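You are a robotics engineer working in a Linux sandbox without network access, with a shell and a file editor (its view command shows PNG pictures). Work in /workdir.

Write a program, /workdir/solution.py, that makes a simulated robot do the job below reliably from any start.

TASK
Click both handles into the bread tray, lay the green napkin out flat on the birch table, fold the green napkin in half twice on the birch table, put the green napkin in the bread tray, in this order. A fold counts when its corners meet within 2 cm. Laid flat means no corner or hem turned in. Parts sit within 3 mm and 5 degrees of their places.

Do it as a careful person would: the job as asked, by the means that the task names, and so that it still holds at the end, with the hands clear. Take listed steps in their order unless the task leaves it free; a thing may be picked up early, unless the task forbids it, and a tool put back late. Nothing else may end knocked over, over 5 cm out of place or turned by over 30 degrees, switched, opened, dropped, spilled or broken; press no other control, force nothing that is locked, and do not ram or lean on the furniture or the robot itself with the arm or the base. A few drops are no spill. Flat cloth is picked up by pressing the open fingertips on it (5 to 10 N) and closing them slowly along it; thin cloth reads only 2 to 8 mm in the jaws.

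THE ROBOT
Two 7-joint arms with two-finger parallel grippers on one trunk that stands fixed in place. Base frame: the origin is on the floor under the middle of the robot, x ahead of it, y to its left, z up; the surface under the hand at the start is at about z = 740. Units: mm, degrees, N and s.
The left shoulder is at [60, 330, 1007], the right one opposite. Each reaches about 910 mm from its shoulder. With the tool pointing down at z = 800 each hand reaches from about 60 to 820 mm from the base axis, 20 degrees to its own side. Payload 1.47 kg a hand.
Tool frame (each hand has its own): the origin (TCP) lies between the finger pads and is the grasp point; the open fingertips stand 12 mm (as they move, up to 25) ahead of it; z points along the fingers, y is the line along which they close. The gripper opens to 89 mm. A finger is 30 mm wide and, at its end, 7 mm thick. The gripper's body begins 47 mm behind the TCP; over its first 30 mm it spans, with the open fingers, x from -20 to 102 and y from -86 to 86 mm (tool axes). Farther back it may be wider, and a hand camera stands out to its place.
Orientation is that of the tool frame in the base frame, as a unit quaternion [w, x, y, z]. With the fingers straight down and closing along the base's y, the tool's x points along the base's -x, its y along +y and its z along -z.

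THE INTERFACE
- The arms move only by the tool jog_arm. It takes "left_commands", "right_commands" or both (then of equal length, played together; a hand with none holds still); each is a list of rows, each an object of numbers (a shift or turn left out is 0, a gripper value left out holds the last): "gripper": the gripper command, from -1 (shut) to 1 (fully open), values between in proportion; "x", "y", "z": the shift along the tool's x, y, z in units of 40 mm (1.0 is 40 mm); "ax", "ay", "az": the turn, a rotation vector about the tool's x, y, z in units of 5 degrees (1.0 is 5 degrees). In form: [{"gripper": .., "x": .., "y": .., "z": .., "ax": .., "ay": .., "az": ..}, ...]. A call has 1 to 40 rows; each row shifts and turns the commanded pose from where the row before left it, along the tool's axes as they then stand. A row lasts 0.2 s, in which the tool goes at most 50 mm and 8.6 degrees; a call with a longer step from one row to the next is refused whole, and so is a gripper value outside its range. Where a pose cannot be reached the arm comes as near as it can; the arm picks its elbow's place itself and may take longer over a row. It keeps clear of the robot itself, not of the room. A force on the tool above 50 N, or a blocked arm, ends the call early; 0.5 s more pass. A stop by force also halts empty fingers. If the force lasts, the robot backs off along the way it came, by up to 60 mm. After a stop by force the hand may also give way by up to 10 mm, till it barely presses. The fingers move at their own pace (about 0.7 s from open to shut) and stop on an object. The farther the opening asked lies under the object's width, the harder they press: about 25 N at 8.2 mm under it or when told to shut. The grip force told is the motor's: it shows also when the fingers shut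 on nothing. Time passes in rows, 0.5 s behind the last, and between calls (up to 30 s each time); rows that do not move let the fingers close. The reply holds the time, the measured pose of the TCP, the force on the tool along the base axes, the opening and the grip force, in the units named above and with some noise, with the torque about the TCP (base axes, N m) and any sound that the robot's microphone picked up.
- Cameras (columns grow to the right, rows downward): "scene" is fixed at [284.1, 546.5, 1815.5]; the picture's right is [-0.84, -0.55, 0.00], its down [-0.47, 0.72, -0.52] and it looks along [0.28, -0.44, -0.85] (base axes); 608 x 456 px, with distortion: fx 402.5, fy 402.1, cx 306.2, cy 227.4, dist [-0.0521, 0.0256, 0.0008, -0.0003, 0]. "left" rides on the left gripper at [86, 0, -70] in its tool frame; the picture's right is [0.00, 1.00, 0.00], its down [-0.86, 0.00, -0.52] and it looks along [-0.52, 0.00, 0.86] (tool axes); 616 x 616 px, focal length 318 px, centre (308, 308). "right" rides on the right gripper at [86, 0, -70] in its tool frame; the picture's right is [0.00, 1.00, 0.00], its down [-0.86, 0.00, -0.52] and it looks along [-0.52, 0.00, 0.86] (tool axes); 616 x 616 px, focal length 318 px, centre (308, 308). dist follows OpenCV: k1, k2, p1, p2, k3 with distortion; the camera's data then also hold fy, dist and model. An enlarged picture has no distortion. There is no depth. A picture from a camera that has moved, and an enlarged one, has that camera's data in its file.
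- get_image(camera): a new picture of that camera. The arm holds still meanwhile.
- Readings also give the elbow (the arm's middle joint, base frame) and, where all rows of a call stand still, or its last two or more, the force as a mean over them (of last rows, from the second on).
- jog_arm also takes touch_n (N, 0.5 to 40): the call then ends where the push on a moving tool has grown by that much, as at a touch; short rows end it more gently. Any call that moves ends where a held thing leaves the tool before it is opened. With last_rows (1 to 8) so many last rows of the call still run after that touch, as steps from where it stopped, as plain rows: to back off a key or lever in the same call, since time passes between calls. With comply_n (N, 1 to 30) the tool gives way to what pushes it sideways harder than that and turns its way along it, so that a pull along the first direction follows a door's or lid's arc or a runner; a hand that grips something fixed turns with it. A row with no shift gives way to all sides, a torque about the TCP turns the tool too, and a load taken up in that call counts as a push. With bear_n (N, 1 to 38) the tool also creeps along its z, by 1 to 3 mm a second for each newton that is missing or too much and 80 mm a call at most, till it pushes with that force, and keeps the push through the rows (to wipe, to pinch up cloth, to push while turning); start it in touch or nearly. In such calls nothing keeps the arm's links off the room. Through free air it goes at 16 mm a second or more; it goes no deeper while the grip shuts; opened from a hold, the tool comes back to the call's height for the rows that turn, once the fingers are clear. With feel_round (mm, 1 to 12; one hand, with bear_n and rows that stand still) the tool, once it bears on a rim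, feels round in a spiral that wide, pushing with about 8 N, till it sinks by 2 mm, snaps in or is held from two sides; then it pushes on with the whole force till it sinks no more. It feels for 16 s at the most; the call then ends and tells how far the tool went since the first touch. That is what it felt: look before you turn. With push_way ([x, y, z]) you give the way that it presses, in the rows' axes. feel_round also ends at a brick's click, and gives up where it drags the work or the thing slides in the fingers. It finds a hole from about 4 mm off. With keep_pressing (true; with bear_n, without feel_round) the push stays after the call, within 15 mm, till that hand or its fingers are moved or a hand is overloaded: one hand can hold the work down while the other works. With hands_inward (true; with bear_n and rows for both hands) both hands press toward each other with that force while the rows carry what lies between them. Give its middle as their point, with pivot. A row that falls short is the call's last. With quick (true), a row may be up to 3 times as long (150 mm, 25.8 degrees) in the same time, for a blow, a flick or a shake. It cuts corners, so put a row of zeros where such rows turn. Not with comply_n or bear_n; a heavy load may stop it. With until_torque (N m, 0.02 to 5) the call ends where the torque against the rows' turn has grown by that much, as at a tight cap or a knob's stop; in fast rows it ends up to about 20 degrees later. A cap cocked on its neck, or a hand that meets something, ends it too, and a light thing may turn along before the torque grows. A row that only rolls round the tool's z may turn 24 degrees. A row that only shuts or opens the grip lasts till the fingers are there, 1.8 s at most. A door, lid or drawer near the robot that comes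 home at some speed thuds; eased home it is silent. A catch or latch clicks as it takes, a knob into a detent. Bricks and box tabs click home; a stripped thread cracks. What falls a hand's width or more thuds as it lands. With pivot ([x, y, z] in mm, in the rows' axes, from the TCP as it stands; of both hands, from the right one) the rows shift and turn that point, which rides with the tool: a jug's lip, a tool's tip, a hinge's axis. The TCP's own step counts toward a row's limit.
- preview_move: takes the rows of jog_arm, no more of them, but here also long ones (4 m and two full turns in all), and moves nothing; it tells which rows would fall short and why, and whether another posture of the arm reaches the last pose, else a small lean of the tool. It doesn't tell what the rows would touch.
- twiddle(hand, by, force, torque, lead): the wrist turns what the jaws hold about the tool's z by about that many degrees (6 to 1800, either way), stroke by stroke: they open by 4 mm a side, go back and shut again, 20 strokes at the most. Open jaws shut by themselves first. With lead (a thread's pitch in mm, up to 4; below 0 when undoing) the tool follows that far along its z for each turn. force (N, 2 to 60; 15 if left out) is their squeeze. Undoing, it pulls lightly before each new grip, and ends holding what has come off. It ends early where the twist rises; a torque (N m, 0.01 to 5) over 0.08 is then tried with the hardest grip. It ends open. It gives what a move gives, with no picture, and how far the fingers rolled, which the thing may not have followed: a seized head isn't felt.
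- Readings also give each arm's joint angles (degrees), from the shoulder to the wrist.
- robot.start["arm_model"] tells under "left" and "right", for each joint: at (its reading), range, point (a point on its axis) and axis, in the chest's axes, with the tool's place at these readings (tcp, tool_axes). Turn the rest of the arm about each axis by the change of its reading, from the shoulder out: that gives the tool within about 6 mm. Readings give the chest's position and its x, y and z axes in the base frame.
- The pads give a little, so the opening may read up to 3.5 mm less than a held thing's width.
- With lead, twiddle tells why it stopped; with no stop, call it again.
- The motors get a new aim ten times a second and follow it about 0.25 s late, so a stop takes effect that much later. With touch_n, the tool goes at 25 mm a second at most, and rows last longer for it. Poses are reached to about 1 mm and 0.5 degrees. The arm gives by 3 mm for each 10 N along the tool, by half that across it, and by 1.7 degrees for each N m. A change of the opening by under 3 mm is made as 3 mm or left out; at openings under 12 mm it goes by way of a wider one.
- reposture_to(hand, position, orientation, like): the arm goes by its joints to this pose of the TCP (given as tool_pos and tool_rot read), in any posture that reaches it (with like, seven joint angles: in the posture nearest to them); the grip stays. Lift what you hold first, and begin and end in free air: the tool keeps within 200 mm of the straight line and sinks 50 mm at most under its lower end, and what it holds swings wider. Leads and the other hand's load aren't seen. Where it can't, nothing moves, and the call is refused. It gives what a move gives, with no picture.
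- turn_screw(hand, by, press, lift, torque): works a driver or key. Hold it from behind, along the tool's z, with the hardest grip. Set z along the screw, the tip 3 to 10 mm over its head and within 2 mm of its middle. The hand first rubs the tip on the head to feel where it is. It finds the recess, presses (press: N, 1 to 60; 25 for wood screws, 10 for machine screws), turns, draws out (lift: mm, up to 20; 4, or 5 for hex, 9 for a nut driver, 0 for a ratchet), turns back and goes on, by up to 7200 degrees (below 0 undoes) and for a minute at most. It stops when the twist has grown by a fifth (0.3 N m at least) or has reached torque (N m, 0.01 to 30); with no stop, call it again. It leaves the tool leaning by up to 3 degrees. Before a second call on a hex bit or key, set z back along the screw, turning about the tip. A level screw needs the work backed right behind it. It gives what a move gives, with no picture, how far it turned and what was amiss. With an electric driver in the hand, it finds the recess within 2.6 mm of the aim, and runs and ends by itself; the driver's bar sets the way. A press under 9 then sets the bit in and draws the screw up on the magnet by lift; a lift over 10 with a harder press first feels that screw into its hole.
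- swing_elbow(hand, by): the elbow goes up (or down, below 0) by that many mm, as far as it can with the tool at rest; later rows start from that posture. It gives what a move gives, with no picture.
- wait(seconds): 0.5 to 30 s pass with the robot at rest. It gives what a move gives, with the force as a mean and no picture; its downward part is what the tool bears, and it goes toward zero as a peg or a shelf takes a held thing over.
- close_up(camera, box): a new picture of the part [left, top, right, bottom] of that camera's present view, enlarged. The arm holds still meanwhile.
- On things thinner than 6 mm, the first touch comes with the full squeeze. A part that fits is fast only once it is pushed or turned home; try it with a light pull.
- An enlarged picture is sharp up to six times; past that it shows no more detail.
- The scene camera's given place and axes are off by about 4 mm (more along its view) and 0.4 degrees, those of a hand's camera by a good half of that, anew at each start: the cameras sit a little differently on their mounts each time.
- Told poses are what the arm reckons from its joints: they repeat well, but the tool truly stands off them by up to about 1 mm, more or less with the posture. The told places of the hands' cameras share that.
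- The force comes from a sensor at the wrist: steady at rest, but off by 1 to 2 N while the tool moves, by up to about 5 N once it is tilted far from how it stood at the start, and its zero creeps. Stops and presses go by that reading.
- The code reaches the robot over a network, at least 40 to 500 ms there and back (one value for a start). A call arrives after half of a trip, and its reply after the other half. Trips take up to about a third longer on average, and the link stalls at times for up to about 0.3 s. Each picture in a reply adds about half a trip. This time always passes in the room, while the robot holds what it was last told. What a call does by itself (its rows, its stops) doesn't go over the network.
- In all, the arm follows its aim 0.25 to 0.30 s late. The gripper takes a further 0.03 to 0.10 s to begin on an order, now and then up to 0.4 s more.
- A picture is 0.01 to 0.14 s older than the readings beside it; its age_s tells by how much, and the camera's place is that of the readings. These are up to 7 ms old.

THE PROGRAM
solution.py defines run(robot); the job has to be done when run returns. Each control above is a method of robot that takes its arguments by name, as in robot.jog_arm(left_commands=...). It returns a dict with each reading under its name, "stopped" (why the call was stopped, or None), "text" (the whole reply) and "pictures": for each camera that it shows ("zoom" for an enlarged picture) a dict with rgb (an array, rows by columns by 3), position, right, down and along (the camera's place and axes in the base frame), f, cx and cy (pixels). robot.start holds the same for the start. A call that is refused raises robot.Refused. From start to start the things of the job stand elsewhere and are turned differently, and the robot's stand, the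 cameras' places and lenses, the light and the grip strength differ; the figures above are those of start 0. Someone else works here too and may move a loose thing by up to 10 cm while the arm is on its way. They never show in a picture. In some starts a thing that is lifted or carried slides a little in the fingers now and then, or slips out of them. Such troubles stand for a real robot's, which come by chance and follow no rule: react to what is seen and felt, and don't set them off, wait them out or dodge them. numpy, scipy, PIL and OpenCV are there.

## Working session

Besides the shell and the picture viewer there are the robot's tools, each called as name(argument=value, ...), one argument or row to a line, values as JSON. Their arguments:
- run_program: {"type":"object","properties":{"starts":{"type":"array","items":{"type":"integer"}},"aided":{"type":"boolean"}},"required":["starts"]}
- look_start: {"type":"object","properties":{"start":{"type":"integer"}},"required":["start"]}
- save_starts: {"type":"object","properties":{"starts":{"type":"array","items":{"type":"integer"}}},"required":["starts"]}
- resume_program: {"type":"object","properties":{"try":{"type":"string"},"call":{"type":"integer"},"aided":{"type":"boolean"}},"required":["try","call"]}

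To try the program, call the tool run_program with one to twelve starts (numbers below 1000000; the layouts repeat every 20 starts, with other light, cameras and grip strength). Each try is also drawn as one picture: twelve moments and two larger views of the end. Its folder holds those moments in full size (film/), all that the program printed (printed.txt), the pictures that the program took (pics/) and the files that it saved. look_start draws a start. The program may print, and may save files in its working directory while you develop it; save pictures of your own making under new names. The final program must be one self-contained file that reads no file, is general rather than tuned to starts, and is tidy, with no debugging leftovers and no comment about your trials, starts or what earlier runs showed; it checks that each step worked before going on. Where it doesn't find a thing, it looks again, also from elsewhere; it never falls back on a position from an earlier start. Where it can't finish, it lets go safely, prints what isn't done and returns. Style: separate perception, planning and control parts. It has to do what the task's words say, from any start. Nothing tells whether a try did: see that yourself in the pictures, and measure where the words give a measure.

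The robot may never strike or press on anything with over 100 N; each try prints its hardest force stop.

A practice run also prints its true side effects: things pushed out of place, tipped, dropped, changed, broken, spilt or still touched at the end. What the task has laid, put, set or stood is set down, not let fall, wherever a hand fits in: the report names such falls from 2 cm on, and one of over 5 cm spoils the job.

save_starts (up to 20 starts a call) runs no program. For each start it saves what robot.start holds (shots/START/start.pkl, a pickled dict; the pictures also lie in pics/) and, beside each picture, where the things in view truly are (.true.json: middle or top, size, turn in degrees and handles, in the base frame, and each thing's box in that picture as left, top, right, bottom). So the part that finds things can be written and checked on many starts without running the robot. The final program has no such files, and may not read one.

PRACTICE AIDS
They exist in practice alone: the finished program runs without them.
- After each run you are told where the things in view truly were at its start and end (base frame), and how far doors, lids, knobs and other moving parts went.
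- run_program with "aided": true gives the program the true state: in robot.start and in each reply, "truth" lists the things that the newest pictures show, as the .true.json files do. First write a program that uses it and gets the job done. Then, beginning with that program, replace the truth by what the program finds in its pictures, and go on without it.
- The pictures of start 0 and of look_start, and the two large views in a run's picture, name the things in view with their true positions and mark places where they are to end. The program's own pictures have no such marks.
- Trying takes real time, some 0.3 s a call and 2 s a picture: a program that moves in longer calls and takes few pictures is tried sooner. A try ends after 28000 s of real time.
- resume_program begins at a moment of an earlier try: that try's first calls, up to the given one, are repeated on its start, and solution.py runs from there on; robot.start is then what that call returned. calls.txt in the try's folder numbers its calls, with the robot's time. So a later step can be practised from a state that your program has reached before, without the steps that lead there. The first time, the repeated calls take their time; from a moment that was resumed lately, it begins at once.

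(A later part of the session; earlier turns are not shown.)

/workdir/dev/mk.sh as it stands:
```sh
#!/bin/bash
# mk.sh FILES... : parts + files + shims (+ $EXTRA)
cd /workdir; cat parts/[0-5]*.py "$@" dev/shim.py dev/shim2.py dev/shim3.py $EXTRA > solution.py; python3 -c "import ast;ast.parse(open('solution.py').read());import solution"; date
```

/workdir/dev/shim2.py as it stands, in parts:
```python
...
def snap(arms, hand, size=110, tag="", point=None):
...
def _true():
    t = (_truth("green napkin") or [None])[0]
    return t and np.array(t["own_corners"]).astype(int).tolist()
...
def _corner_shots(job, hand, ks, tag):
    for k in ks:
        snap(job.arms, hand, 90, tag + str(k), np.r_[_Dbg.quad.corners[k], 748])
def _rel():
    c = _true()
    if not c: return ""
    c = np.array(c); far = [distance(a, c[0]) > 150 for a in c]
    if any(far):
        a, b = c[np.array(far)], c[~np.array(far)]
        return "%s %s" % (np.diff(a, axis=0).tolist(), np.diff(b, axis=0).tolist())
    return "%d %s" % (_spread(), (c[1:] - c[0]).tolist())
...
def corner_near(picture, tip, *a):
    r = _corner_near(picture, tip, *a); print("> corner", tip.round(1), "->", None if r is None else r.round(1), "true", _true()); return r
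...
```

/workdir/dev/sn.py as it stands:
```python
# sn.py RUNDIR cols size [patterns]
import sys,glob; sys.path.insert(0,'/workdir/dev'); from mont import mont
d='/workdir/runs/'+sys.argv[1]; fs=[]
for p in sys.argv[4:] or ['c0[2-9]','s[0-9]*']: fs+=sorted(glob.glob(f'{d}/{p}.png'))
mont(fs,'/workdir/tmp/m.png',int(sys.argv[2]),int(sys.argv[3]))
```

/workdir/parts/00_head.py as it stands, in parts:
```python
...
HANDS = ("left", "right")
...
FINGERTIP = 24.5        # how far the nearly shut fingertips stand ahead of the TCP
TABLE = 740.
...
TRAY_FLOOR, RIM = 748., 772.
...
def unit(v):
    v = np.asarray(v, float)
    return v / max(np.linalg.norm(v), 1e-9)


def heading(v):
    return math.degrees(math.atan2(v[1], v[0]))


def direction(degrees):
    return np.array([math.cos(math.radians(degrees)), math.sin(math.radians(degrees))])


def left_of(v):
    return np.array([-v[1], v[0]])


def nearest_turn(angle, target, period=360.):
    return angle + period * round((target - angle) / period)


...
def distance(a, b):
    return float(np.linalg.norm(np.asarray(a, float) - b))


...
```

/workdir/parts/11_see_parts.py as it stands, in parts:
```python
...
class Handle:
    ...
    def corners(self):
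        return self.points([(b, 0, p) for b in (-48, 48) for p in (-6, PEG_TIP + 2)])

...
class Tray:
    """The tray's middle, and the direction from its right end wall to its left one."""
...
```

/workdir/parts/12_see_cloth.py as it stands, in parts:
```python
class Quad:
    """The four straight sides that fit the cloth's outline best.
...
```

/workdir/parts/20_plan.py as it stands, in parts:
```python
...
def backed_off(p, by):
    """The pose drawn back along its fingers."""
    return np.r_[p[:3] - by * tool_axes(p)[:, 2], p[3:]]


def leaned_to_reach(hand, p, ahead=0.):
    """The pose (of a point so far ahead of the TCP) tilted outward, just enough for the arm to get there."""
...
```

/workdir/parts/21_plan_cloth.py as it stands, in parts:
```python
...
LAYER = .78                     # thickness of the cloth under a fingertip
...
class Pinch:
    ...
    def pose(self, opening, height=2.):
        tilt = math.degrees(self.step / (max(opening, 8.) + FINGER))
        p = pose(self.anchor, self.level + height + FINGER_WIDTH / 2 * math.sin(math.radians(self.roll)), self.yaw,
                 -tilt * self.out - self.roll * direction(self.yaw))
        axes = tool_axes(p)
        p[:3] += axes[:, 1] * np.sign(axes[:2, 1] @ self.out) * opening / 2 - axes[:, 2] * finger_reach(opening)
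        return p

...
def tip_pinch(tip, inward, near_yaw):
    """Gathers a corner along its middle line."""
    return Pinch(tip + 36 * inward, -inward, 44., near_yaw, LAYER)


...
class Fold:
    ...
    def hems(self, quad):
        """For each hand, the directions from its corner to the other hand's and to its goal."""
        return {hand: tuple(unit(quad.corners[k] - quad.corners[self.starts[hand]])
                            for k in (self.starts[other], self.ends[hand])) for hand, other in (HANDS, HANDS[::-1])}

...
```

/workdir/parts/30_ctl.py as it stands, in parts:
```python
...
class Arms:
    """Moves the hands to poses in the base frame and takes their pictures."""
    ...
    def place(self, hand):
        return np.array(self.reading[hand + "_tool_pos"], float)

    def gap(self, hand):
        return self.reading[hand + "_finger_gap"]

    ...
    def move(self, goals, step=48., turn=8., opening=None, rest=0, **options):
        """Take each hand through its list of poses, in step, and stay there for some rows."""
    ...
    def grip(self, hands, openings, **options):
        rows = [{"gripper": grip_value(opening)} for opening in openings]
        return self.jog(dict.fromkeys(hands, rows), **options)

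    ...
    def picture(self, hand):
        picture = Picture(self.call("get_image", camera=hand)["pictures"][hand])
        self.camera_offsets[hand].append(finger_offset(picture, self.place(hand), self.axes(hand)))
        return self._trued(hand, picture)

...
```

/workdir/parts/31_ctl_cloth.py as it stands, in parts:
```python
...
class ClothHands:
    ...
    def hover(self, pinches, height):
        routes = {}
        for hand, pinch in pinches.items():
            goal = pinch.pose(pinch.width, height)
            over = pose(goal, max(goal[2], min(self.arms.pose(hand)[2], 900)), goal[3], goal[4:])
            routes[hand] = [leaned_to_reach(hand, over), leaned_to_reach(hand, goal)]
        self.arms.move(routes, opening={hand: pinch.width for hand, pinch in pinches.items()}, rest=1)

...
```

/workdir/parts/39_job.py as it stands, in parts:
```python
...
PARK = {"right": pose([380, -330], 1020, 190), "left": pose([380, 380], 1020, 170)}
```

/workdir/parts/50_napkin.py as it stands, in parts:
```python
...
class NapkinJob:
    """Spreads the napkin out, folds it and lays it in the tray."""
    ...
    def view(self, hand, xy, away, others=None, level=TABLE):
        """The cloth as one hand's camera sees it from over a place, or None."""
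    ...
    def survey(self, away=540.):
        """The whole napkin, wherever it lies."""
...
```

```bash
cd /workdir && cat parts/30_ctl.py parts/20_plan.py; cat dev/shim2.py dev/shim3.py
```

```text
# ----------------------------------------------------------------- control

def grip_value(opening):
    return float(np.clip(2 * opening / FULL_OPENING - 1, -1, 1))


def rows_along(path, openings=()):
    """The rows that lead from the first pose through the others, the first of them with these openings."""
    rows = []
    for last, p in zip(path[:-1], path[1:]):
        axes = tool_axes(last)
        shift = axes.T @ (p[:3] - last[:3]) / 40
        turn = Rotation.from_matrix(axes.T @ tool_axes(p)).as_rotvec(degrees=True) / 5
        rows.append(dict(zip(("x", "y", "z", "ax", "ay", "az"), map(float, np.r_[shift, turn]))))
    for row, opening in zip(rows, openings):
        if opening is not None:
            row["gripper"] = grip_value(opening)
    return rows


class Arms:
    """Moves the hands to poses in the base frame and takes their pictures."""

    def __init__(self, robot):
        self.robot = robot
        self.reading = robot.start
        self.clicks = 0
        self.camera_offsets = {hand: [] for hand in HANDS}

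    def call(self, name, **arguments):
        reply = getattr(self.robot, name)(**arguments)
        if "time" in reply:
            self.reading = reply
        self.clicks += len(re.findall(r"heard:.*(?:snap|click)", reply["text"]))
        return reply

    def axes(self, hand):
        w, x, y, z = self.reading[hand + "_tool_rot"]
        return Rotation.from_quat([x, y, z, w]).as_matrix()

    def pose(self, hand):
        wrist = self.reading[hand + "_joint angles"][6] * (1 if hand == "left" else -1)
        return pose_of(self.place(hand), self.axes(hand), easy_yaw(hand, self.place(hand)) + wrist)

    def place(self, hand):
        return np.array(self.reading[hand + "_tool_pos"], float)

    def gap(self, hand):
        return self.reading[hand + "_finger_gap"]

    def squeeze(self, hand):
        return self.reading[hand + "_gripper_force"]

    def force(self, hand):
        return np.array(self.reading.get(hand + "_mean force", self.reading[hand + "_ft_force"]))

    def jog(self, rows, **options):
        """Play the hands' rows; returns why they were stopped, or None."""
        for first in range(0, max(map(len, rows.values())), 40):
            commands = {hand + "_commands": r[first:first + 40] for hand, r in rows.items()}
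            stopped = self.call("jog_arm", **commands, **options)["stopped"]
            if stopped:
                return stopped
        return None

    def move(self, goals, step=48., turn=8., opening=None, rest=0, **options):
        """Take each hand through its list of poses, in step, and stay there for some rows."""
        paths = paths_in_step({hand: [self.pose(hand), *np.atleast_2d(g)] for hand, g in goals.items()}, step, turn)
        openings = opening if isinstance(opening, dict) else dict.fromkeys(goals, opening)
        for _ in range(3):
            stopped = self.jog({hand: rows_along(path + path[-1:] * rest, [openings.get(hand)])
                                for hand, path in paths.items()}, **options)
            if not stopped or "left the tool" not in stopped or min(map(self.gap, goals)) < .8:
                break
            paths = remaining(paths, {hand: self.pose(hand) for hand in goals}, step, turn)
        return stopped

    def shifted(self, hand, x=0., y=0., z=0.):
        return self.pose(hand) + [x, y, z, 0, 0, 0]

    def grip(self, hands, openings, **options):
        rows = [{"gripper": grip_value(opening)} for opening in openings]
        return self.jog(dict.fromkeys(hands, rows), **options)

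    def wait(self, seconds):
        self.call("wait", seconds=seconds)

    def _trued(self, hand, picture):
        """The picture with its camera's place set right by where the fingers show."""
        picture.position -= np.median(self.camera_offsets[hand]) * self.axes(hand)[:, 1]
        return picture

    def picture(self, hand):
        picture = Picture(self.call("get_image", camera=hand)["pictures"][hand])
        self.camera_offsets[hand].append(finger_offset(picture, self.place(hand), self.axes(hand)))
        return self._trued(hand, picture)

    def close_up(self, hand, pixels, margin=12):
        """An enlarged picture of the square around these pixels."""
        low, high = np.min(pixels, 0), np.max(pixels, 0)
        size = int(np.clip((high - low).max() + 2 * margin, 100, 616))
        left, top = np.clip((low + high - size) / 2, 0, 616 - size).astype(int).tolist()
        reply = self.call("close_up", camera=hand, box=[left, top, left + size, top + size])
        return self._trued(hand, Picture(reply["pictures"]["zoom"]))


# ---------------------------------------------------------------- planning

REACH = 628.            # farthest that the wrist may be from the shoulder


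def wrist_distance(hand, p):
    along = tool_axes(p)[:, 2]
    offset = p[:3] - 247. * along - SHOULDER[hand]
    height = offset @ along
    return math.hypot(height, np.linalg.norm(offset - height * along) - 76.)


def outward(hand, xy):
    return unit(np.asarray(xy[:2], float) - SHOULDER[hand][:2])


def easy_yaw(hand, xy):
    """The yaw in the middle of the wrist's range."""
    return 180. + heading(outward(hand, xy))


def backed_off(p, by):
    """The pose drawn back along its fingers."""
    return np.r_[p[:3] - by * tool_axes(p)[:, 2], p[3:]]


def leaned_to_reach(hand, p, ahead=0.):
    """The pose (of a point so far ahead of the TCP) tilted outward, just enough for the arm to get there."""
    p = p.copy()
    for _ in range(50):
        if wrist_distance(hand, backed_off(p, ahead)) <= REACH + 10:
            break
        p[4:6] += outward(hand, p)
    return p


def rows_needed(a, b, step, turn):
    swing = math.degrees(Rotation.from_matrix(tool_axes(a).T @ tool_axes(b)).magnitude())
    return max(1, math.ceil(distance(a[:3], b[:3]) / step), math.ceil(max(distance(a[3:], b[3:]), swing) / turn))


def paths_in_step(routes, step, turn):
    """Each hand's poses row by row along its route, all of them passing their stops together."""
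    paths = {hand: route[:1] for hand, route in routes.items()}
    for k in range(max(map(len, routes.values())) - 1):
        legs = {hand: (r[min(k, len(r) - 1)], r[min(k + 1, len(r) - 1)]) for hand, r in routes.items()}
        count = max(rows_needed(a, b, step, turn) for a, b in legs.values())
        for hand, (a, b) in legs.items():
            paths[hand] += [a + (b - a) * (i + 1) / count for i in range(count)]
    return paths


def remaining(paths, poses, step, turn):
    """What is left of the paths for hands that were stopped at these poses."""
    misses = sum(np.linalg.norm(np.array(path) - poses[hand], axis=1) for hand, path in paths.items())
    following = min(np.argmin(misses) + 1, len(misses) - 1)
    return paths_in_step({hand: [poses[hand], *path[following:]] for hand, path in paths.items()}, step, turn)


def viewing_pose(hand, xy, away, yaw=None, tilt=0.):
    """A pose from which the hand camera sees xy above its fingers, as steeply as it can."""
    yaw = easy_yaw(hand, xy) if yaw is None else yaw
    side = -direction(yaw)
    while True:
        p = pose(xy, TABLE, yaw, side * (15. + tilt))
        ray = lean_matrix(side * tilt) @ [0., 0., -1.]
        p[:3] -= away * ray + tool_axes(p) @ CAMERA_IN_TOOL
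        if wrist_distance(hand, p) < REACH - 8 or tilt > 45:
            return p
        tilt += 3.


def bar_grip(handle, near_yaw, depth=2.):
    """The pose that grips the middle of a handle's bar from its back."""
    options = [pose_of(handle.bar + depth * handle.axes[:, 2], handle.axes * [side, side, 1], near_yaw)
               for side in (1, -1)]
    return min(options, key=lambda p: abs(p[3] - near_yaw))


def seating_pose(tcp, axes, handle, middle, across, near_yaw):
    """The tool's pose at which the held handle stands on its collars over a pair of holes."""
    goal = seated_handle(middle, middle[2], heading(across))
    if goal.axes[:, 0] @ handle.axes[:, 0] < 0:
        goal.axes = goal.axes * [-1, -1, 1]
    turn = goal.axes @ handle.axes.T
    return pose_of(goal.bar + turn @ (tcp - handle.bar), turn @ axes, near_yaw)


def lying_grips(handle):
    """Places on a lying handle for the fingertips, each with the line along which they close."""
    legs = [(handle.points([side * PEG_SPACING / 2, 0, 24]), handle.axes[:2, 0]) for side in (1, -1)]
    return [(handle.bar, handle.axes[:2, 2])] + legs


def scene(arms, point, size=400, tag=""):
    if not hasattr(_Dbg, "scene"):
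        _Dbg.scene = Picture(arms.call("get_image", camera="scene")["pictures"]["scene"])
    P = _Dbg.scene; u = P.pixels(point); s = int(P.focal * size / distance(P.position, point))
    l, t = int(np.clip(u[0] - s / 2, 0, 608 - s)), int(np.clip(u[1] - s / 2, 0, 456 - s))
    im = arms.call("close_up", camera="scene", box=[l, t, l + s, t + s])["pictures"]["zoom"]["rgb"]
    _snaps[0] += 1
    cv2.imwrite("s%02d_sc_%s.png" % (_snaps[0], tag), (255 * (np.asarray(im) / 255.) ** .7).astype(np.uint8)[::-1, ::-1, ::-1])
    print("> scene", tag, _true())
def side(arms, point, size=330, tag=""):
    """the left camera, from wherever it is"""
    R = arms.axes("left"); pos = arms.place("left") + R @ CAMERA_IN_TOOL
    snap(arms, "left", size, tag, point); print("> side", tag, _true())
_snaps = [0]
def snap(arms, hand, size=110, tag="", point=None):
    R = arms.axes(hand); pos = arms.place(hand) + R @ CAMERA_IN_TOOL
    point = arms.place(hand) + 20 * R[:, 2] if point is None else point
    loc = np.array([R[:, 1], R @ [-.856, 0, -.517], R @ [-.517, 0, .856]]) @ (point - pos)
    u = 308 + 318 * loc[:2] / loc[2]; s = int(np.clip(318 * size / loc[2], 40, 616))
    l, t = np.clip(u - s / 2, 0, 616 - s).astype(int).tolist()
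    im = arms.call("close_up", camera=hand, box=[l, t, l + s, t + s])["pictures"]["zoom"]["rgb"]
    _snaps[0] += 1
    im = (255 * (np.asarray(im) / 255.) ** .7).astype(np.uint8)
    cv2.imwrite("s%02d_%s_%s.png" % (_snaps[0], hand[0], tag), im[::-1, ::-1, ::-1])
def _wrap(cls, name, before=None, after=None):
    f = getattr(cls, name)
    def g(self, *a, **k):
        if before: before(self, *a, **k)
        r = f(self, *a, **k)
        if after: after(self, r, *a, **k)
        return r
    setattr(cls, name, g)
def _true():
    t = (_truth("green napkin") or [None])[0]
    return t and np.array(t["own_corners"]).astype(int).tolist()
def _spread():
    c = _true()
    return c and round(max(distance(a, np.array(b)) for a in c for b in c))
def _viewed(job, c, *a, **k):
    if c is None: return
    note_cloth(c, a[0])
    q = Quad(c); print("q  t=%d" % job.arms.reading["time"], q.corners.round().astype(int).tolist(), "sides", q.sides.round(), "gaps", q.gaps.round(), "waves", np.round(q.waves), "cr", (q.creases * 1000).round(), "bulge", round(q.bulge * 1000))
    _Dbg.quad = q
_wrap(NapkinJob, "view", after=_viewed)
for _n in ("relay", "hang", "lay", "shake_out", "iron_corners", "fetch_back", "put_away"):
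    _wrap(NapkinJob, _n, before=lambda self, *a, _n=_n, **k: print("> " + _n, *[round(x, 1) for x in a if isinstance(x, (int, float))], *[x for x in a if isinstance(x, list) and _n != "lay"], *["pair %.2f %d %s" % (x.score, x.turn, x.hem) for x in a if isinstance(x, Pair)]))
def _corner_shots(job, hand, ks, tag):
    for k in ks:
        snap(job.arms, hand, 90, tag + str(k), np.r_[_Dbg.quad.corners[k], 748])
def _rel():
    c = _true()
    if not c: return ""
    c = np.array(c); far = [distance(a, c[0]) > 150 for a in c]
    if any(far):
        a, b = c[np.array(far)], c[~np.array(far)]
        return "%s %s" % (np.diff(a, axis=0).tolist(), np.diff(b, axis=0).tolist())
    return "%d %s" % (_spread(), (c[1:] - c[0]).tolist())
def _folded(job, r, quad, fold):
    n = 1 + (fold is FOLDS[1])
    print("! fold%d" % n, r is not None, "t=%d" % job.arms.reading["time"], _rel().replace(", ", ","))
    if CORNERS: _corner_shots(job, "left", (0, 1) if n == 1 else (1,), "f%d_" % n)
def _put(job, r, quad):
    print("! put", r, "t=%d" % job.arms.reading["time"], _rel().replace(", ", ","))
    if CORNERS: _corner_shots(job, "right", (1,), "put")
CORNERS = True
_wrap(NapkinJob, "flatten", after=lambda self, r: print("! flat t=%d" % self.arms.reading["time"]))
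_wrap(NapkinJob, "fold", after=_folded)
_wrap(NapkinJob, "put_away", after=_put)
_wrap(ClothHands, "pinch", after=lambda self, r, P, *a: print("> pinched", r, {h[0]: (p.anchor.round().tolist(), round(heading(p.out)), self.arms.gap(h)) for h, p in P.items()}, "jam", sorted(self.jammed & set(P))))
_corner_near = corner_near
def corner_near(picture, tip, *a):
    r = _corner_near(picture, tip, *a); print("> corner", tip.round(1), "->", None if r is None else r.round(1), "true", _true()); return r
_wrap(NapkinJob, "lay", before=lambda self, s: print("> hanging", _spread(), _true(), [self.arms.gap(h) for h in HANDS]), after=lambda self, r, s: print("> down", _spread(), _true(), [self.arms.gap(h) for h in HANDS]))
_curtain = curtain
def curtain(*a):
    print("> curtain", a[-1][0], _rel(), _true(), [_Dbg.arms.gap(h) for h in HANDS])
    if SNAPS and len(a[-1]) > 1:
        for h in HANDS: snap(_Dbg.arms, h, 300, "hang", _Dbg.arms.place(h) - [0, 0, 110])
    return _curtain(*a)
SNAPS = False
_wrap(NapkinJob, "carry", after=lambda self, *a: print("> laid", _rel(), _true(), [self.arms.gap(h) for h in HANDS]))
_wrap(ClothHands, "pinch", after=lambda self, r, *a: SNAPS and [snap(self.arms, h, 90, "pinch") for h in HANDS])
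def _h(h): return None if h is None else "bar %s tilt %.1f miss %.2f" % (h.bar.round(1), h.tilt, h.miss)
_held = held_handle
def held_handle(picture, tcp, axes):
    h = _held(picture, tcp, axes); print("> held", (axes.T @ (h.bar - tcp)).round(1), "tip", (axes.T @ (h.points([0, 0, 59]) - tcp)).round(1), "miss %.2f" % h.miss); return h
_fs = find_socket
def find_socket(*a):
    r = _fs(*a); print("> socket", r and r[0].round(1)); return r
for _n in ("fetch_standing", "fetch_loose", "insert", "is_fast", "hand_over", "lay_down"):
    _wrap(HandleJob, _n, after=lambda self, r, *a, _n=_n, **k: print("> did", _n, r, "t=%d" % self.arms.reading["time"]))
```

```bash
cd /workdir && ls dev/old dev/old/parts_1100; grep -n "def " dev/old/parts_1100/21_plan_cloth.py | tail -12; sed -n '/def put_away/,/^def do_job/p' dev/old/parts_1100/50_napkin.py;  for s in 1 2 3 4 5 9; do echo == $s; grep -v "^    #" runs/050_start$s/log.txt | sed -n '/> put_away/,$p' | grep "put_away\|pinched\|hanging\|down\|! put\|corner" | cut -c1-170; done
```

```text
dev/old:
parts_0930
parts_1100
parts_1140
parts_B2

dev/old/parts_1100:
00_head.py
10_see.py
11_see_parts.py
12_see_cloth.py
20_plan.py
21_plan_cloth.py
30_ctl.py
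31_ctl_cloth.py
39_job.py
40_handles.py
50_napkin.py
149:def neighbouring_corners(cloth, held):
155:def corner_pinch(hand, corner, toward=None):
167:def reachable_pinch(hand, corners, tray, toward=None):
182:    def hems(self, quad):
187:    def pinch(self, quad, hand, tip, margin):
196:def fold_goals(fold, starts, targets, way, flap):
207:def fold_pose(start, end, share):
214:def leaning_apart(hand, xy, z, yaw, along):
221:def curtain(middle, along, spacing, stops):
233:def is_in_place(quad, slack):
239:def is_well_folded(quad, size):
243:def lies_in_tray(quad, tray):
    def put_away(self, quad):
        """Carry the folded napkin into the tray; tells whether it lies well there."""
        arms, tray = self.arms, self.tray
        for _ in range(3):
            spacing = self.lift(quad)
            if spacing:
                break
            quad = Quad(self.survey(380.))
            if not is_well_folded(quad, FOLDS[1].size):
                return False
        else:
            return False
        arms.move(curtain(tray.middle, tray.along, spacing, OVER_TRAY), step=30, rest=3)
        arms.move(curtain(tray.middle, tray.along, spacing, INTO_TRAY), step=16, rest=1)
        self.release(HANDS)
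        self.last_seen = tray.middle
        cloth = self.view("right", tray.middle, 380., {"left": PARK["left"]}, TRAY_FLOOR + 2)
        return cloth is not None and lies_in_tray(Quad(cloth), tray)


def do_job(arms, open_steps):
== 1
> put_away
> corner [457.7 264.4] -> [458.2 265.9] true [[635, 259, 743], [633, 259, 743], [634, 262, 750], [620, 258, 758]]
> pinched True {'l': ([483.0, 240.0], 135, 2.8)} jam []
> corner [452.8  87.1] -> [455.4  91.1] true [[634, 260, 742], [631, 261, 743], [632, 265, 748], [609, 266, 759]]
> pinched True {'r': ([481.0, 116.0], -136, 3.2)} jam []
! put True t=721 29
== 2
> put_away
> corner [442.3 253.4] -> [449.3 254.7] true [[606, 261, 744], [625, 255, 742], [618, 262, 742], [628, 257, 741]]
> pinched True {'l': ([476.0, 230.0], 137, 3.7)} jam []
> corner [448.   78.9] -> [452.4  79.1] true [[601, 263, 745], [619, 258, 742], [611, 263, 743], [621, 260, 741]]
> pinched True {'r': ([477.0, 105.0], -133, 3.0)} jam []
! put True t=454 25
== 3
> put_away
> corner [442.9 254.5] -> [445.8 255.6] true [[620, 254, 750], [624, 255, 741], [622, 252, 741], [618, 252, 741]]
> pinched True {'l': ([472.0, 230.0], 136, 2.8)} jam []
> corner [446.3  75.6] -> [450.4  72.7] true [[611, 259, 749], [615, 259, 741], [614, 255, 741], [610, 256, 741]]
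> pinched True {'r': ([476.0, 98.0], -134, 2.8)} jam []
! put True t=507 26
== 4
> put_away
> corner [455.2 254. ] -> [460.7 257.2] true [[623, 258, 743], [633, 256, 754], [625, 250, 747], [626, 256, 741]]
> pinched True {'l': ([487.0, 232.0], 136, 3.2)} jam []
> corner [457.3  76.8] -> [458.3  76.3] true [[614, 258, 743], [620, 258, 755], [614, 253, 747], [618, 256, 741]]
> pinched True {'r': ([483.0, 102.0], -134, 2.9)} jam ['right']
! put True t=501 18
== 5
> put_away
> corner [449.4 265.6] -> [452.9 267.6] true [[627, 262, 741], [632, 258, 744], [627, 262, 748], [627, 261, 741]]
> pinched True {'l': ([478.0, 242.0], 134, 2.8)} jam []
> corner [448.3  88.1] -> [451.2  82.1] true [[619, 266, 741], [624, 263, 743], [618, 268, 747], [619, 265, 741]]
> pinched True {'r': ([477.0, 107.0], -135, 2.8)} jam []
! put False t=565 25
Not done: put the napkin in the tray (the napkin does not stay folded corner on corner).
== 9
> put_away
> corner [437.3 256.5] -> [443.3 265.6] true [[613, 282, 741], [613, 267, 742], [618, 285, 741], [608, 287, 743]]
> pinched True {'l': ([473.0, 245.0], 145, 3.2)} jam ['left']
> corner [469.6  81.4] -> [464.9  87.3] true [[602, 283, 741], [601, 270, 742], [605, 288, 741], [590, 291, 743]]
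> pinched True {'r': ([486.0, 117.0], -126, 3.5)} jam []
! put True t=523 25
```

```bash
cd /workdir && sed -n '/def lift/,/def put_away/p' dev/old/parts_1100/50_napkin.py; sed -n '/^def leaning_apart/,/^def is_in_place/p' dev/old/parts_1100/21_plan_cloth.py; for s in 1 2 3 4 5 9; do echo == $s; grep -v "^    #" runs/050_start$s/log.txt | grep "^c[0-9]" | tail -2 | cut -c1-120; done; ls runs/050_start3 | tr '\n' ' '
```

```text
    def lift(self, quad):
        """Hang the folded napkin up by both ends of its last fold; gives the hands' spacing, or None."""
        arms, along = self.arms, unit(quad.corners[3] - quad.corners[0])
        left = self.take_end("left", quad, 3, 45.)
        if left is None:
            return None
        arms.move({"left": leaning_apart("left", left, TABLE + 16, arms.pose("left")[3], along)}, step=15, turn=6)
        right = self.take_end("right", quad, 0, 315.)
        if right is None:
            self.release(["left"])
            return None
        spacing = distance(left, right) - 4
        arms.move(curtain((left + right) / 2, along, spacing, LIFTING), step=20, turn=6, rest=2)
        if self.hands.holds():
            return spacing
        arms.move(curtain((left + right) / 2, along, spacing, [*LIFTING[1::-1], (0, 766)]), step=20)
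        self.release(HANDS)
        return None

    def release(self, hands):
        """Open the leaning hands and draw them back along their fingers."""
        self.arms.grip(hands, [10, 26])
        self.arms.move({hand: [backed_off(self.arms.pose(hand), 40),
                               backed_off(self.arms.pose(hand), 60) + [0, 0, 120, 0, 0, 0]] for hand in hands}, step=25)

    def put_away(self, quad):
def leaning_apart(hand, xy, z, yaw, along):
    """The pose with its fingertips at a place, and its wrist away from the other hand on this line."""
    lean = -ROLL * along if hand == "left" else ROLL * along
    lean = leaned_to_reach(hand, backed_off(pose(xy, z, yaw, lean), FINGERTIP))[4:]
    return backed_off(pose(xy, z, yaw, lean), FINGERTIP)


def curtain(middle, along, spacing, stops):
    """Both hands' poses with the folded napkin hanging between them, at stops (beyond the middle, z)."""
    return {hand: [leaning_apart(hand, middle + side * spacing / 2 * along - beyond * left_of(along), z,
                                 nearest_turn(heading(along), yaw, 180), along) for beyond, z in stops]
            for hand, side, yaw in zip(HANDS, (1, -1), (90, 270))}


LIFTING = [(5, 790), (40, 860), (60, 985)]
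OVER_TRAY = [(140, 985)]
INTO_TRAY = [(140, 888), (70, 878), (0, 842), (-45, 802), (-72, 776)]      # the far rim combs the layers straight


def is_in_place(quad, slack):
== 1
c17 left area 0.27 true [[635, 259, 743], [633, 259, 743], [634, 262, 750], [620, 258, 758]] 0.26
c18 right area 0.27 true [[418, -227, 753], [431, -233, 754], [420, -233, 760], [406, -234, 768]] 0.26
== 2
c07 left area 0.26 true [[606, 261, 744], [625, 255, 742], [618, 262, 742], [628, 257, 741]] 0.26
c08 right area 0.26 true [[462, -297, 752], [484, -309, 749], [479, -307, 749], [480, -313, 749]] 0.26
== 3
c09 left area 0.26 true [[620, 254, 750], [624, 255, 741], [622, 252, 741], [618, 252, 741]] 0.25
c10 right area 0.27 true [[470, -371, 754], [482, -380, 749], [487, -390, 749], [474, -387, 749]] 0.27
== 4
c08 left area 0.26 true [[623, 258, 743], [633, 256, 754], [625, 250, 747], [626, 256, 741]] 0.26
c09 right area 0.26 true [[442, -360, 749], [443, -354, 762], [437, -356, 758], [432, -359, 749]] 0.25
== 5
c10 left area 0.26 true [[627, 262, 741], [632, 258, 744], [627, 262, 748], [627, 261, 741]] 0.25
c11 right area 0.28 true [[444, -355, 749], [441, -356, 751], [427, -339, 759], [437, -354, 749]] 0.27
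== 9
c08 left area 0.27 true [[613, 282, 741], [613, 267, 742], [618, 285, 741], [608, 287, 743]] 0.27
c09 right area 0.26 true [[416, -232, 750], [421, -256, 750], [433, -240, 749], [424, -239, 750]] 0.25
c01.pkl c01.png c02.pkl c02.png c03.pkl c03.png c04.pkl c04.png c05.pkl c05.png c06.pkl c06.png c07.pkl c07.png c08.pkl c08.png c09.pkl c09.png c10.pkl c10.png calls.txt film film.png log.txt over_left.pkl over_right.pkl pics printed.txt s01_l_f1_2.png s02_l_f1_3.png s03_l_f2_2.png s04_r_put2.png solution.py 
```

```bash
cd /workdir && cp -r parts dev/old/parts_1300 && sed -n '/def take_end/,/def lift/p' dev/old/parts_1100/50_napkin.py; cat parts/12_see_cloth.py; sed -n '/^def cloth_mask/,$p' parts/11_see_parts.py; sed -n '/^def pose(/,/^def pose_of/p' parts/00_head.py
```

```text
    def take_end(self, hand, quad, k, yaw):
        """Pinch up all four layers at one end of the last fold; gives the place, or None."""
        inward = unit(sum(quad.hems(k)))
        for tries_left in (2, 1, 0):
            self.hands.hover({hand: tip_pinch(quad.corners[k], inward, yaw)}, 50)
            tip = corner_near(self.arms.picture(hand), quad.corners[k], *quad.hems(k))
            if tip is None:
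                break
            pinch = tip_pinch(tip, inward, yaw, 4)
            if self.hands.pinch({hand: pinch}) and (self.arms.gap(hand) > 3 * LAYER or not tries_left):
                return pinch.anchor
            self.hands.let_go([hand])
        return None

    def lift(self, quad):
class Quad:
    """The four straight sides that fit the cloth's outline best.

    Its corners run anticlockwise: near right, far right, far left, near left."""

    def __init__(self, cloth):
        box = cv2.boxPoints(cv2.minAreaRect(cloth.outline.astype(np.float32))).astype(float)
        box = np.array(sorted(box, key=lambda corner: heading(corner - box.mean(0))))
        lines, self.waves = [], []
        for a, b in zip(box, np.roll(box, -1, 0)):
            along = unit(b - a)
            local = (cloth.outline - a) @ np.c_[along, left_of(along)] / distance(a, b)
            beside = (abs(local[:, 0] - .5) < .36) & ((cloth.outline - box.mean(0)) @ left_of(along) < 0)
            points = cloth.outline[beside] if beside.sum() > 10 else np.array([a, b])
            fit = cv2.fitLine(points.astype(np.float32), cv2.DIST_HUBER, 0, .01, .01).ravel().astype(float)
            lines.append((fit[2:], fit[:2]))
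            self.waves.append(float(np.abs((points - fit[2:]) @ left_of(fit[:2])).max()))
        self.corners = np.array([crossing(*lines[k - 1], *lines[k]) for k in range(4)])
        self.sides = np.linalg.norm(np.roll(self.corners, -1, 0) - self.corners, axis=1)
        self.gaps = np.array([-cloth.depth(corner) for corner in self.corners])
        self.tips = np.array([cloth.tip_width(self.corners[k], unit(sum(self.hems(k)))) for k in range(4)])
        self.middle = self.corners.mean(0)
        self.creases = np.array([cloth.crease_near(self.corners[k], *self.hems(k), 55. + 2 * np.clip(gap, 0, 60))
                                 for k, gap in enumerate(self.gaps)])
        u, v = (share[..., None] for share in np.meshgrid(*[np.linspace(.14, .86, 130)] * 2))
        a, b, c, d = self.corners
        inside = (1 - v) * (a + u * (b - a)) + v * (d + u * (c - d))
        self.bulge = float(np.percentile(cloth.picture.sample(cloth.creases, inside, cloth.level), 99))

    def hems(self, k):
        """Directions from a corner to the next one and to the one before."""
        return unit(self.corners[(k + 1) % 4] - self.corners[k]), unit(self.corners[k - 1] - self.corners[k])

    def side(self, k):
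        """The middle and the direction of the side that follows a corner."""
        return (self.corners[k] + self.corners[(k + 1) % 4]) / 2, self.hems(k)[0]

    def creased_corners(self):
        """The corners on which something lies turned over."""
        return [k for k in range(4) if self.creases[k] > .03 or (self.creases[k] > .021 and self.gaps[k] > 5)]

    def flawed_corners(self, slack):
        """The corners that are turned in: too short, blunt or creased."""
        return [k for k in range(4) if self.gaps[k] > (slack if self.tips[k] < 16 else 5.5) or self.creases[k] > .03]

    def is_rectangle(self, size, slack):
        """Whether the outline is that of a rectangle of this depth and width."""
        return np.abs(self.sides - np.tile(size, 2)).max() < slack and max(self.waves) < slack + 4


def edge_offset(picture, mask, tip, along, inward, stretch, reach=22.):
    """How far inward of its expected line the cloth's edge runs beside a corner, or None."""
    across = np.arange(-reach, reach + 6, .5)
    xy = tip + np.arange(*stretch, 2.)[:, None, None] * along + across[:, None] * inward
    inside = picture.sample(mask, xy, TABLE + 2) > .5
    usable = inside.any(1) & ~inside[:, 0]
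    return float(np.median(across[inside.argmax(1)][usable])) if usable.mean() > .6 else None


def corner_near(picture, tip, along, inward):
    """The square corner of the cloth near an expected one, or None; along and inward are its hems."""
    mask = cloth_mask(picture)
    for _ in range(2):
        if mask is None:
            return None
        offsets = [edge_offset(picture, mask, tip, along, inward, (8, 38)),
                   edge_offset(picture, mask, tip, inward, along, (14, 44))]
        if None in offsets:
            return None
        tip = tip + offsets[0] * inward + offsets[1] * along
    return tip


def cloth_left(picture, place, out, along):
    """Whether cloth still lies on the table where an edge was taken up."""
    mask = cloth_mask(picture)
    a, b = np.meshgrid(np.arange(-8., 56., 2.), np.arange(-5., 29., 2.))
    xy = place + a[..., None] * along + b[..., None] * out
    return mask is not None and picture.sample(mask, xy, TABLE + 2).mean() > .1


def finger_offset(picture, tcp, axes):
    """How far to the tool's side the picture shows the fingers, against where they are."""
    offsets = np.arange(-70., 70.1, .25)
    shifts = []
    for ahead in (4., 7., 10.):
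        uv = picture.pixels(tcp + np.c_[np.full_like(offsets, 15.), offsets, np.full_like(offsets, ahead)] @ axes.T)
        light = np.log(ndimage.map_coordinates(picture.brightness, uv[:, ::-1].T, order=1))
        steps = np.gradient(ndimage.gaussian_filter1d(light, 1.))
        mirrored = np.correlate(steps, -steps[::-1], "same")
        shifts.append(offsets[np.argmax(mirrored * (abs(offsets) < 12))] / 2)
    return float(np.median(shifts))


def pose(xy, z, yaw, lean=(0., 0.)):
    return np.array([xy[0], xy[1], z, yaw, lean[0], lean[1]], float)


def lean_matrix(lean):
    return Rotation.from_rotvec([lean[1], -lean[0], 0.], degrees=True).as_matrix()


def tool_axes(p):
    turn = Rotation.from_euler("z", p[3], degrees=True).as_matrix()
    return lean_matrix(p[4:6]) @ turn @ np.diag([-1., 1., -1.])


def pose_of(place, axes, near_yaw):
```

```bash
cd /workdir && cat > dev/e37.py <<'EOF'


ROLL = 34.


def leaning_apart(hand, xy, z, yaw, along):
    lean = -ROLL * along if hand == "left" else ROLL * along
    lean = leaned_to_reach(hand, pose(xy, z, yaw, lean), FINGERTIP)[4:]
    return backed_off(pose(xy, z, yaw, lean), FINGERTIP)


def curtain2(middle, along, spacing, stops):
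    return {hand: [leaning_apart(hand, middle + side * spacing / 2 * along - beyond * left_of(along), z,
                                 nearest_turn(heading(along), yaw, 180), along) for beyond, z in stops]
            for hand, side, yaw in zip(HANDS, (1, -1), (90, 270))}


def take_end(self, hand, quad, k, yaw):
    inward = unit(sum(quad.hems(k)))
    self.hands.hover({hand: tip_pinch(quad.corners[k], inward, yaw)}, 50)
    tip = corner_near(self.arms.picture(hand), quad.corners[k], *quad.hems(k))
    pinch = replace(tip_pinch(tip, inward, yaw), step=4 * LAYER)
    self.hands.pinch({hand: pinch}, [hand])
    return pinch.anchor


def say(tag, arms):
    print(">", tag, _rel().replace(", ", ","), _true()[0], [arms.gap(h) for h in HANDS])


def put_away2(self, quad):
    arms, tray, along = self.arms, self.tray, unit(quad.corners[2] - quad.corners[1])
    left = take_end(self, "left", quad, 2, 135.)
    say("left", arms)
    arms.move({"left": leaning_apart("left", left, TABLE + 16, arms.pose("left")[3], along)}, step=15, turn=6)
    right = take_end(self, "right", quad, 1, 225.)
    say("right", arms)
    spacing = distance(left, right) - 4
    arms.move(curtain2((left + right) / 2, along, spacing, [(-5, 790), (-40, 860), (-60, 985)]), step=20, turn=6, rest=2)
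    say("up", arms)
    for h in HANDS: snap(arms, h, 300, "hang", arms.place(h) - [0, 0, 110])
    arms.move(curtain2(tray.middle, tray.along, spacing, [(110, 985)]), step=30, rest=3)
    arms.move(curtain2(tray.middle, tray.along, spacing, [(100, 905), (70, 878), (0, 842), (-45, 802), (-68, 776)]), step=16, rest=1)
    say("down", arms)
    for h in HANDS: snap(arms, h, 200, "down")
    arms.grip(HANDS, [10, 26])
    arms.move({hand: [backed_off(arms.pose(hand), 40), backed_off(arms.pose(hand), 60) + [0, 0, 120, 0, 0, 0]] for hand in HANDS}, step=25)
    say("free", arms)
    self.view("right", tray.middle, 380., {"left": PARK["left"]}, TRAY_FLOOR + 2)
    _corner_shots(self, "right", (0, 3), "put")


def run(robot):
    global SNAPS
    SNAPS = True
    arms = Arms(robot); tray = Tray(np.array([409., -388.]), direction(85))
    job = NapkinJob(arms, tray); H = job.hands
    job.last_seen = np.array([540., 0.])
    put_away2(job, Quad(job.survey(340.)))
EOF
bash dev/mk.sh dev/e37.py
```

```text
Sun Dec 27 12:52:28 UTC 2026
```

resume_program(
  try="058_start2",
  call=165,
  aided=true,
)

```text
start 2: the program ran to its end; ended at 434 s after 35 calls; force stops 0; side effects: none; picture: runs/060_start2/film.png
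truly, at the start (base frame, mm): bread tray middle [408.0, -388.0, 756.0], turned -95.0 degrees; brass handle middle [631.0, -459.0, 779.0], turned -175.0 degrees; brass handle middle [620.0, -339.0, 779.0], turned -175.0 degrees; green napkin middle [501.0, 321.0, 761.0], its own corners [[408.0, 286.0, 741.0], [465.0, 387.0, 741.0], [472.0, 339.0, 752.0], [552.0, 218.0, 741.0]], 21% lying open; birch table top [646.0, -330.0, 740.0], turned -90.0 degrees; bread tray top [408.0, -388.0, 748.0], turned -95.0 degrees
truly, at the end (base frame, mm): bread tray middle [409.0, -388.0, 756.0], turned -95.0 degrees; brass handle middle [398.0, -516.0, 785.0], turned -95.0 degrees; brass handle middle [419.0, -260.0, 785.0], turned -94.0 degrees; green napkin middle [401.0, -385.0, 753.0], its own corners [[295.0, -454.0, 753.0], [290.0, -466.0, 749.0], [481.0, -368.0, 768.0], [321.0, -460.0, 753.0]], 28% lying open; birch table top [646.0, -330.0, 740.0], turned -90.0 degrees; bread tray top [409.0, -388.0, 748.0], turned -95.0 degrees; handle block middle [625.0, -399.0, 753.0], turned -85.0 degrees
real 491 s;
```

```bash
cd /workdir; grep -v "^    #" runs/060_start2/log.txt | cut -c1-160 | tail -30; python3 dev/sn.py 060_start2 5 380
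```

```text
c01 left area 0.26 true [[638, -86, 741], [626, -92, 757], [629, -94, 741], [632, -90, 741]] 0.26
q  t=366 [[450, -96], [631, -95], [629, 82], [456, 84]] sides [182. 178. 173. 179.] gaps [3. 5. 1. 5.] waves [1. 3. 1. 2.] cr [18. 57. 19. 22.] bulge 21
> corner [629.4  82.5] -> [628.9  82.5] true [[638, -86, 741], [626, -92, 757], [629, -94, 741], [632, -90, 741]]
> pinched True {'l': ([604.0, 57.0], 45, 3.0)} jam []
> left 16 [[-8,0,14],[-9,-7,0],[-7,-3,0]] [643, -84, 741] [3.0, 69.6]
> corner [631.4 -95.3] -> [640.3 -87.3] true [[643, -82, 741], [635, -82, 755], [634, -90, 741], [636, -86, 741]]
> pinched True {'r': ([615.0, -62.0], -45, 2.2)} jam []
> right 31 [[-4,-11,28],[-4,-11,-3],[-5,-7,4]] [624, -59, 744] [3.0, 2.2]
> up [] [[0,-24,19],[1,15,-20]] [549, -56, 982] [3.0, 2.2]
> down [] [[-3,-24,19],[2,15,-20]] [336, -433, 780] [3.0, 2.2]
> free [] [[-5,-12,-4],[31,6,4]] [295, -454, 753] [26.3, 26.3]
c02 right area 0.27 true [[295, -454, 753], [290, -466, 749], [481, -368, 768], [321, -460, 753]] 0.28
q  t=431 [[289, -469], [482, -479], [488, -303], [301, -297]] sides [193. 176. 186. 173.] gaps [3. 2. 0. 4.] waves [1. 1. 1. 2.] cr [ 88. 199.  23. 124.] bulge 
```

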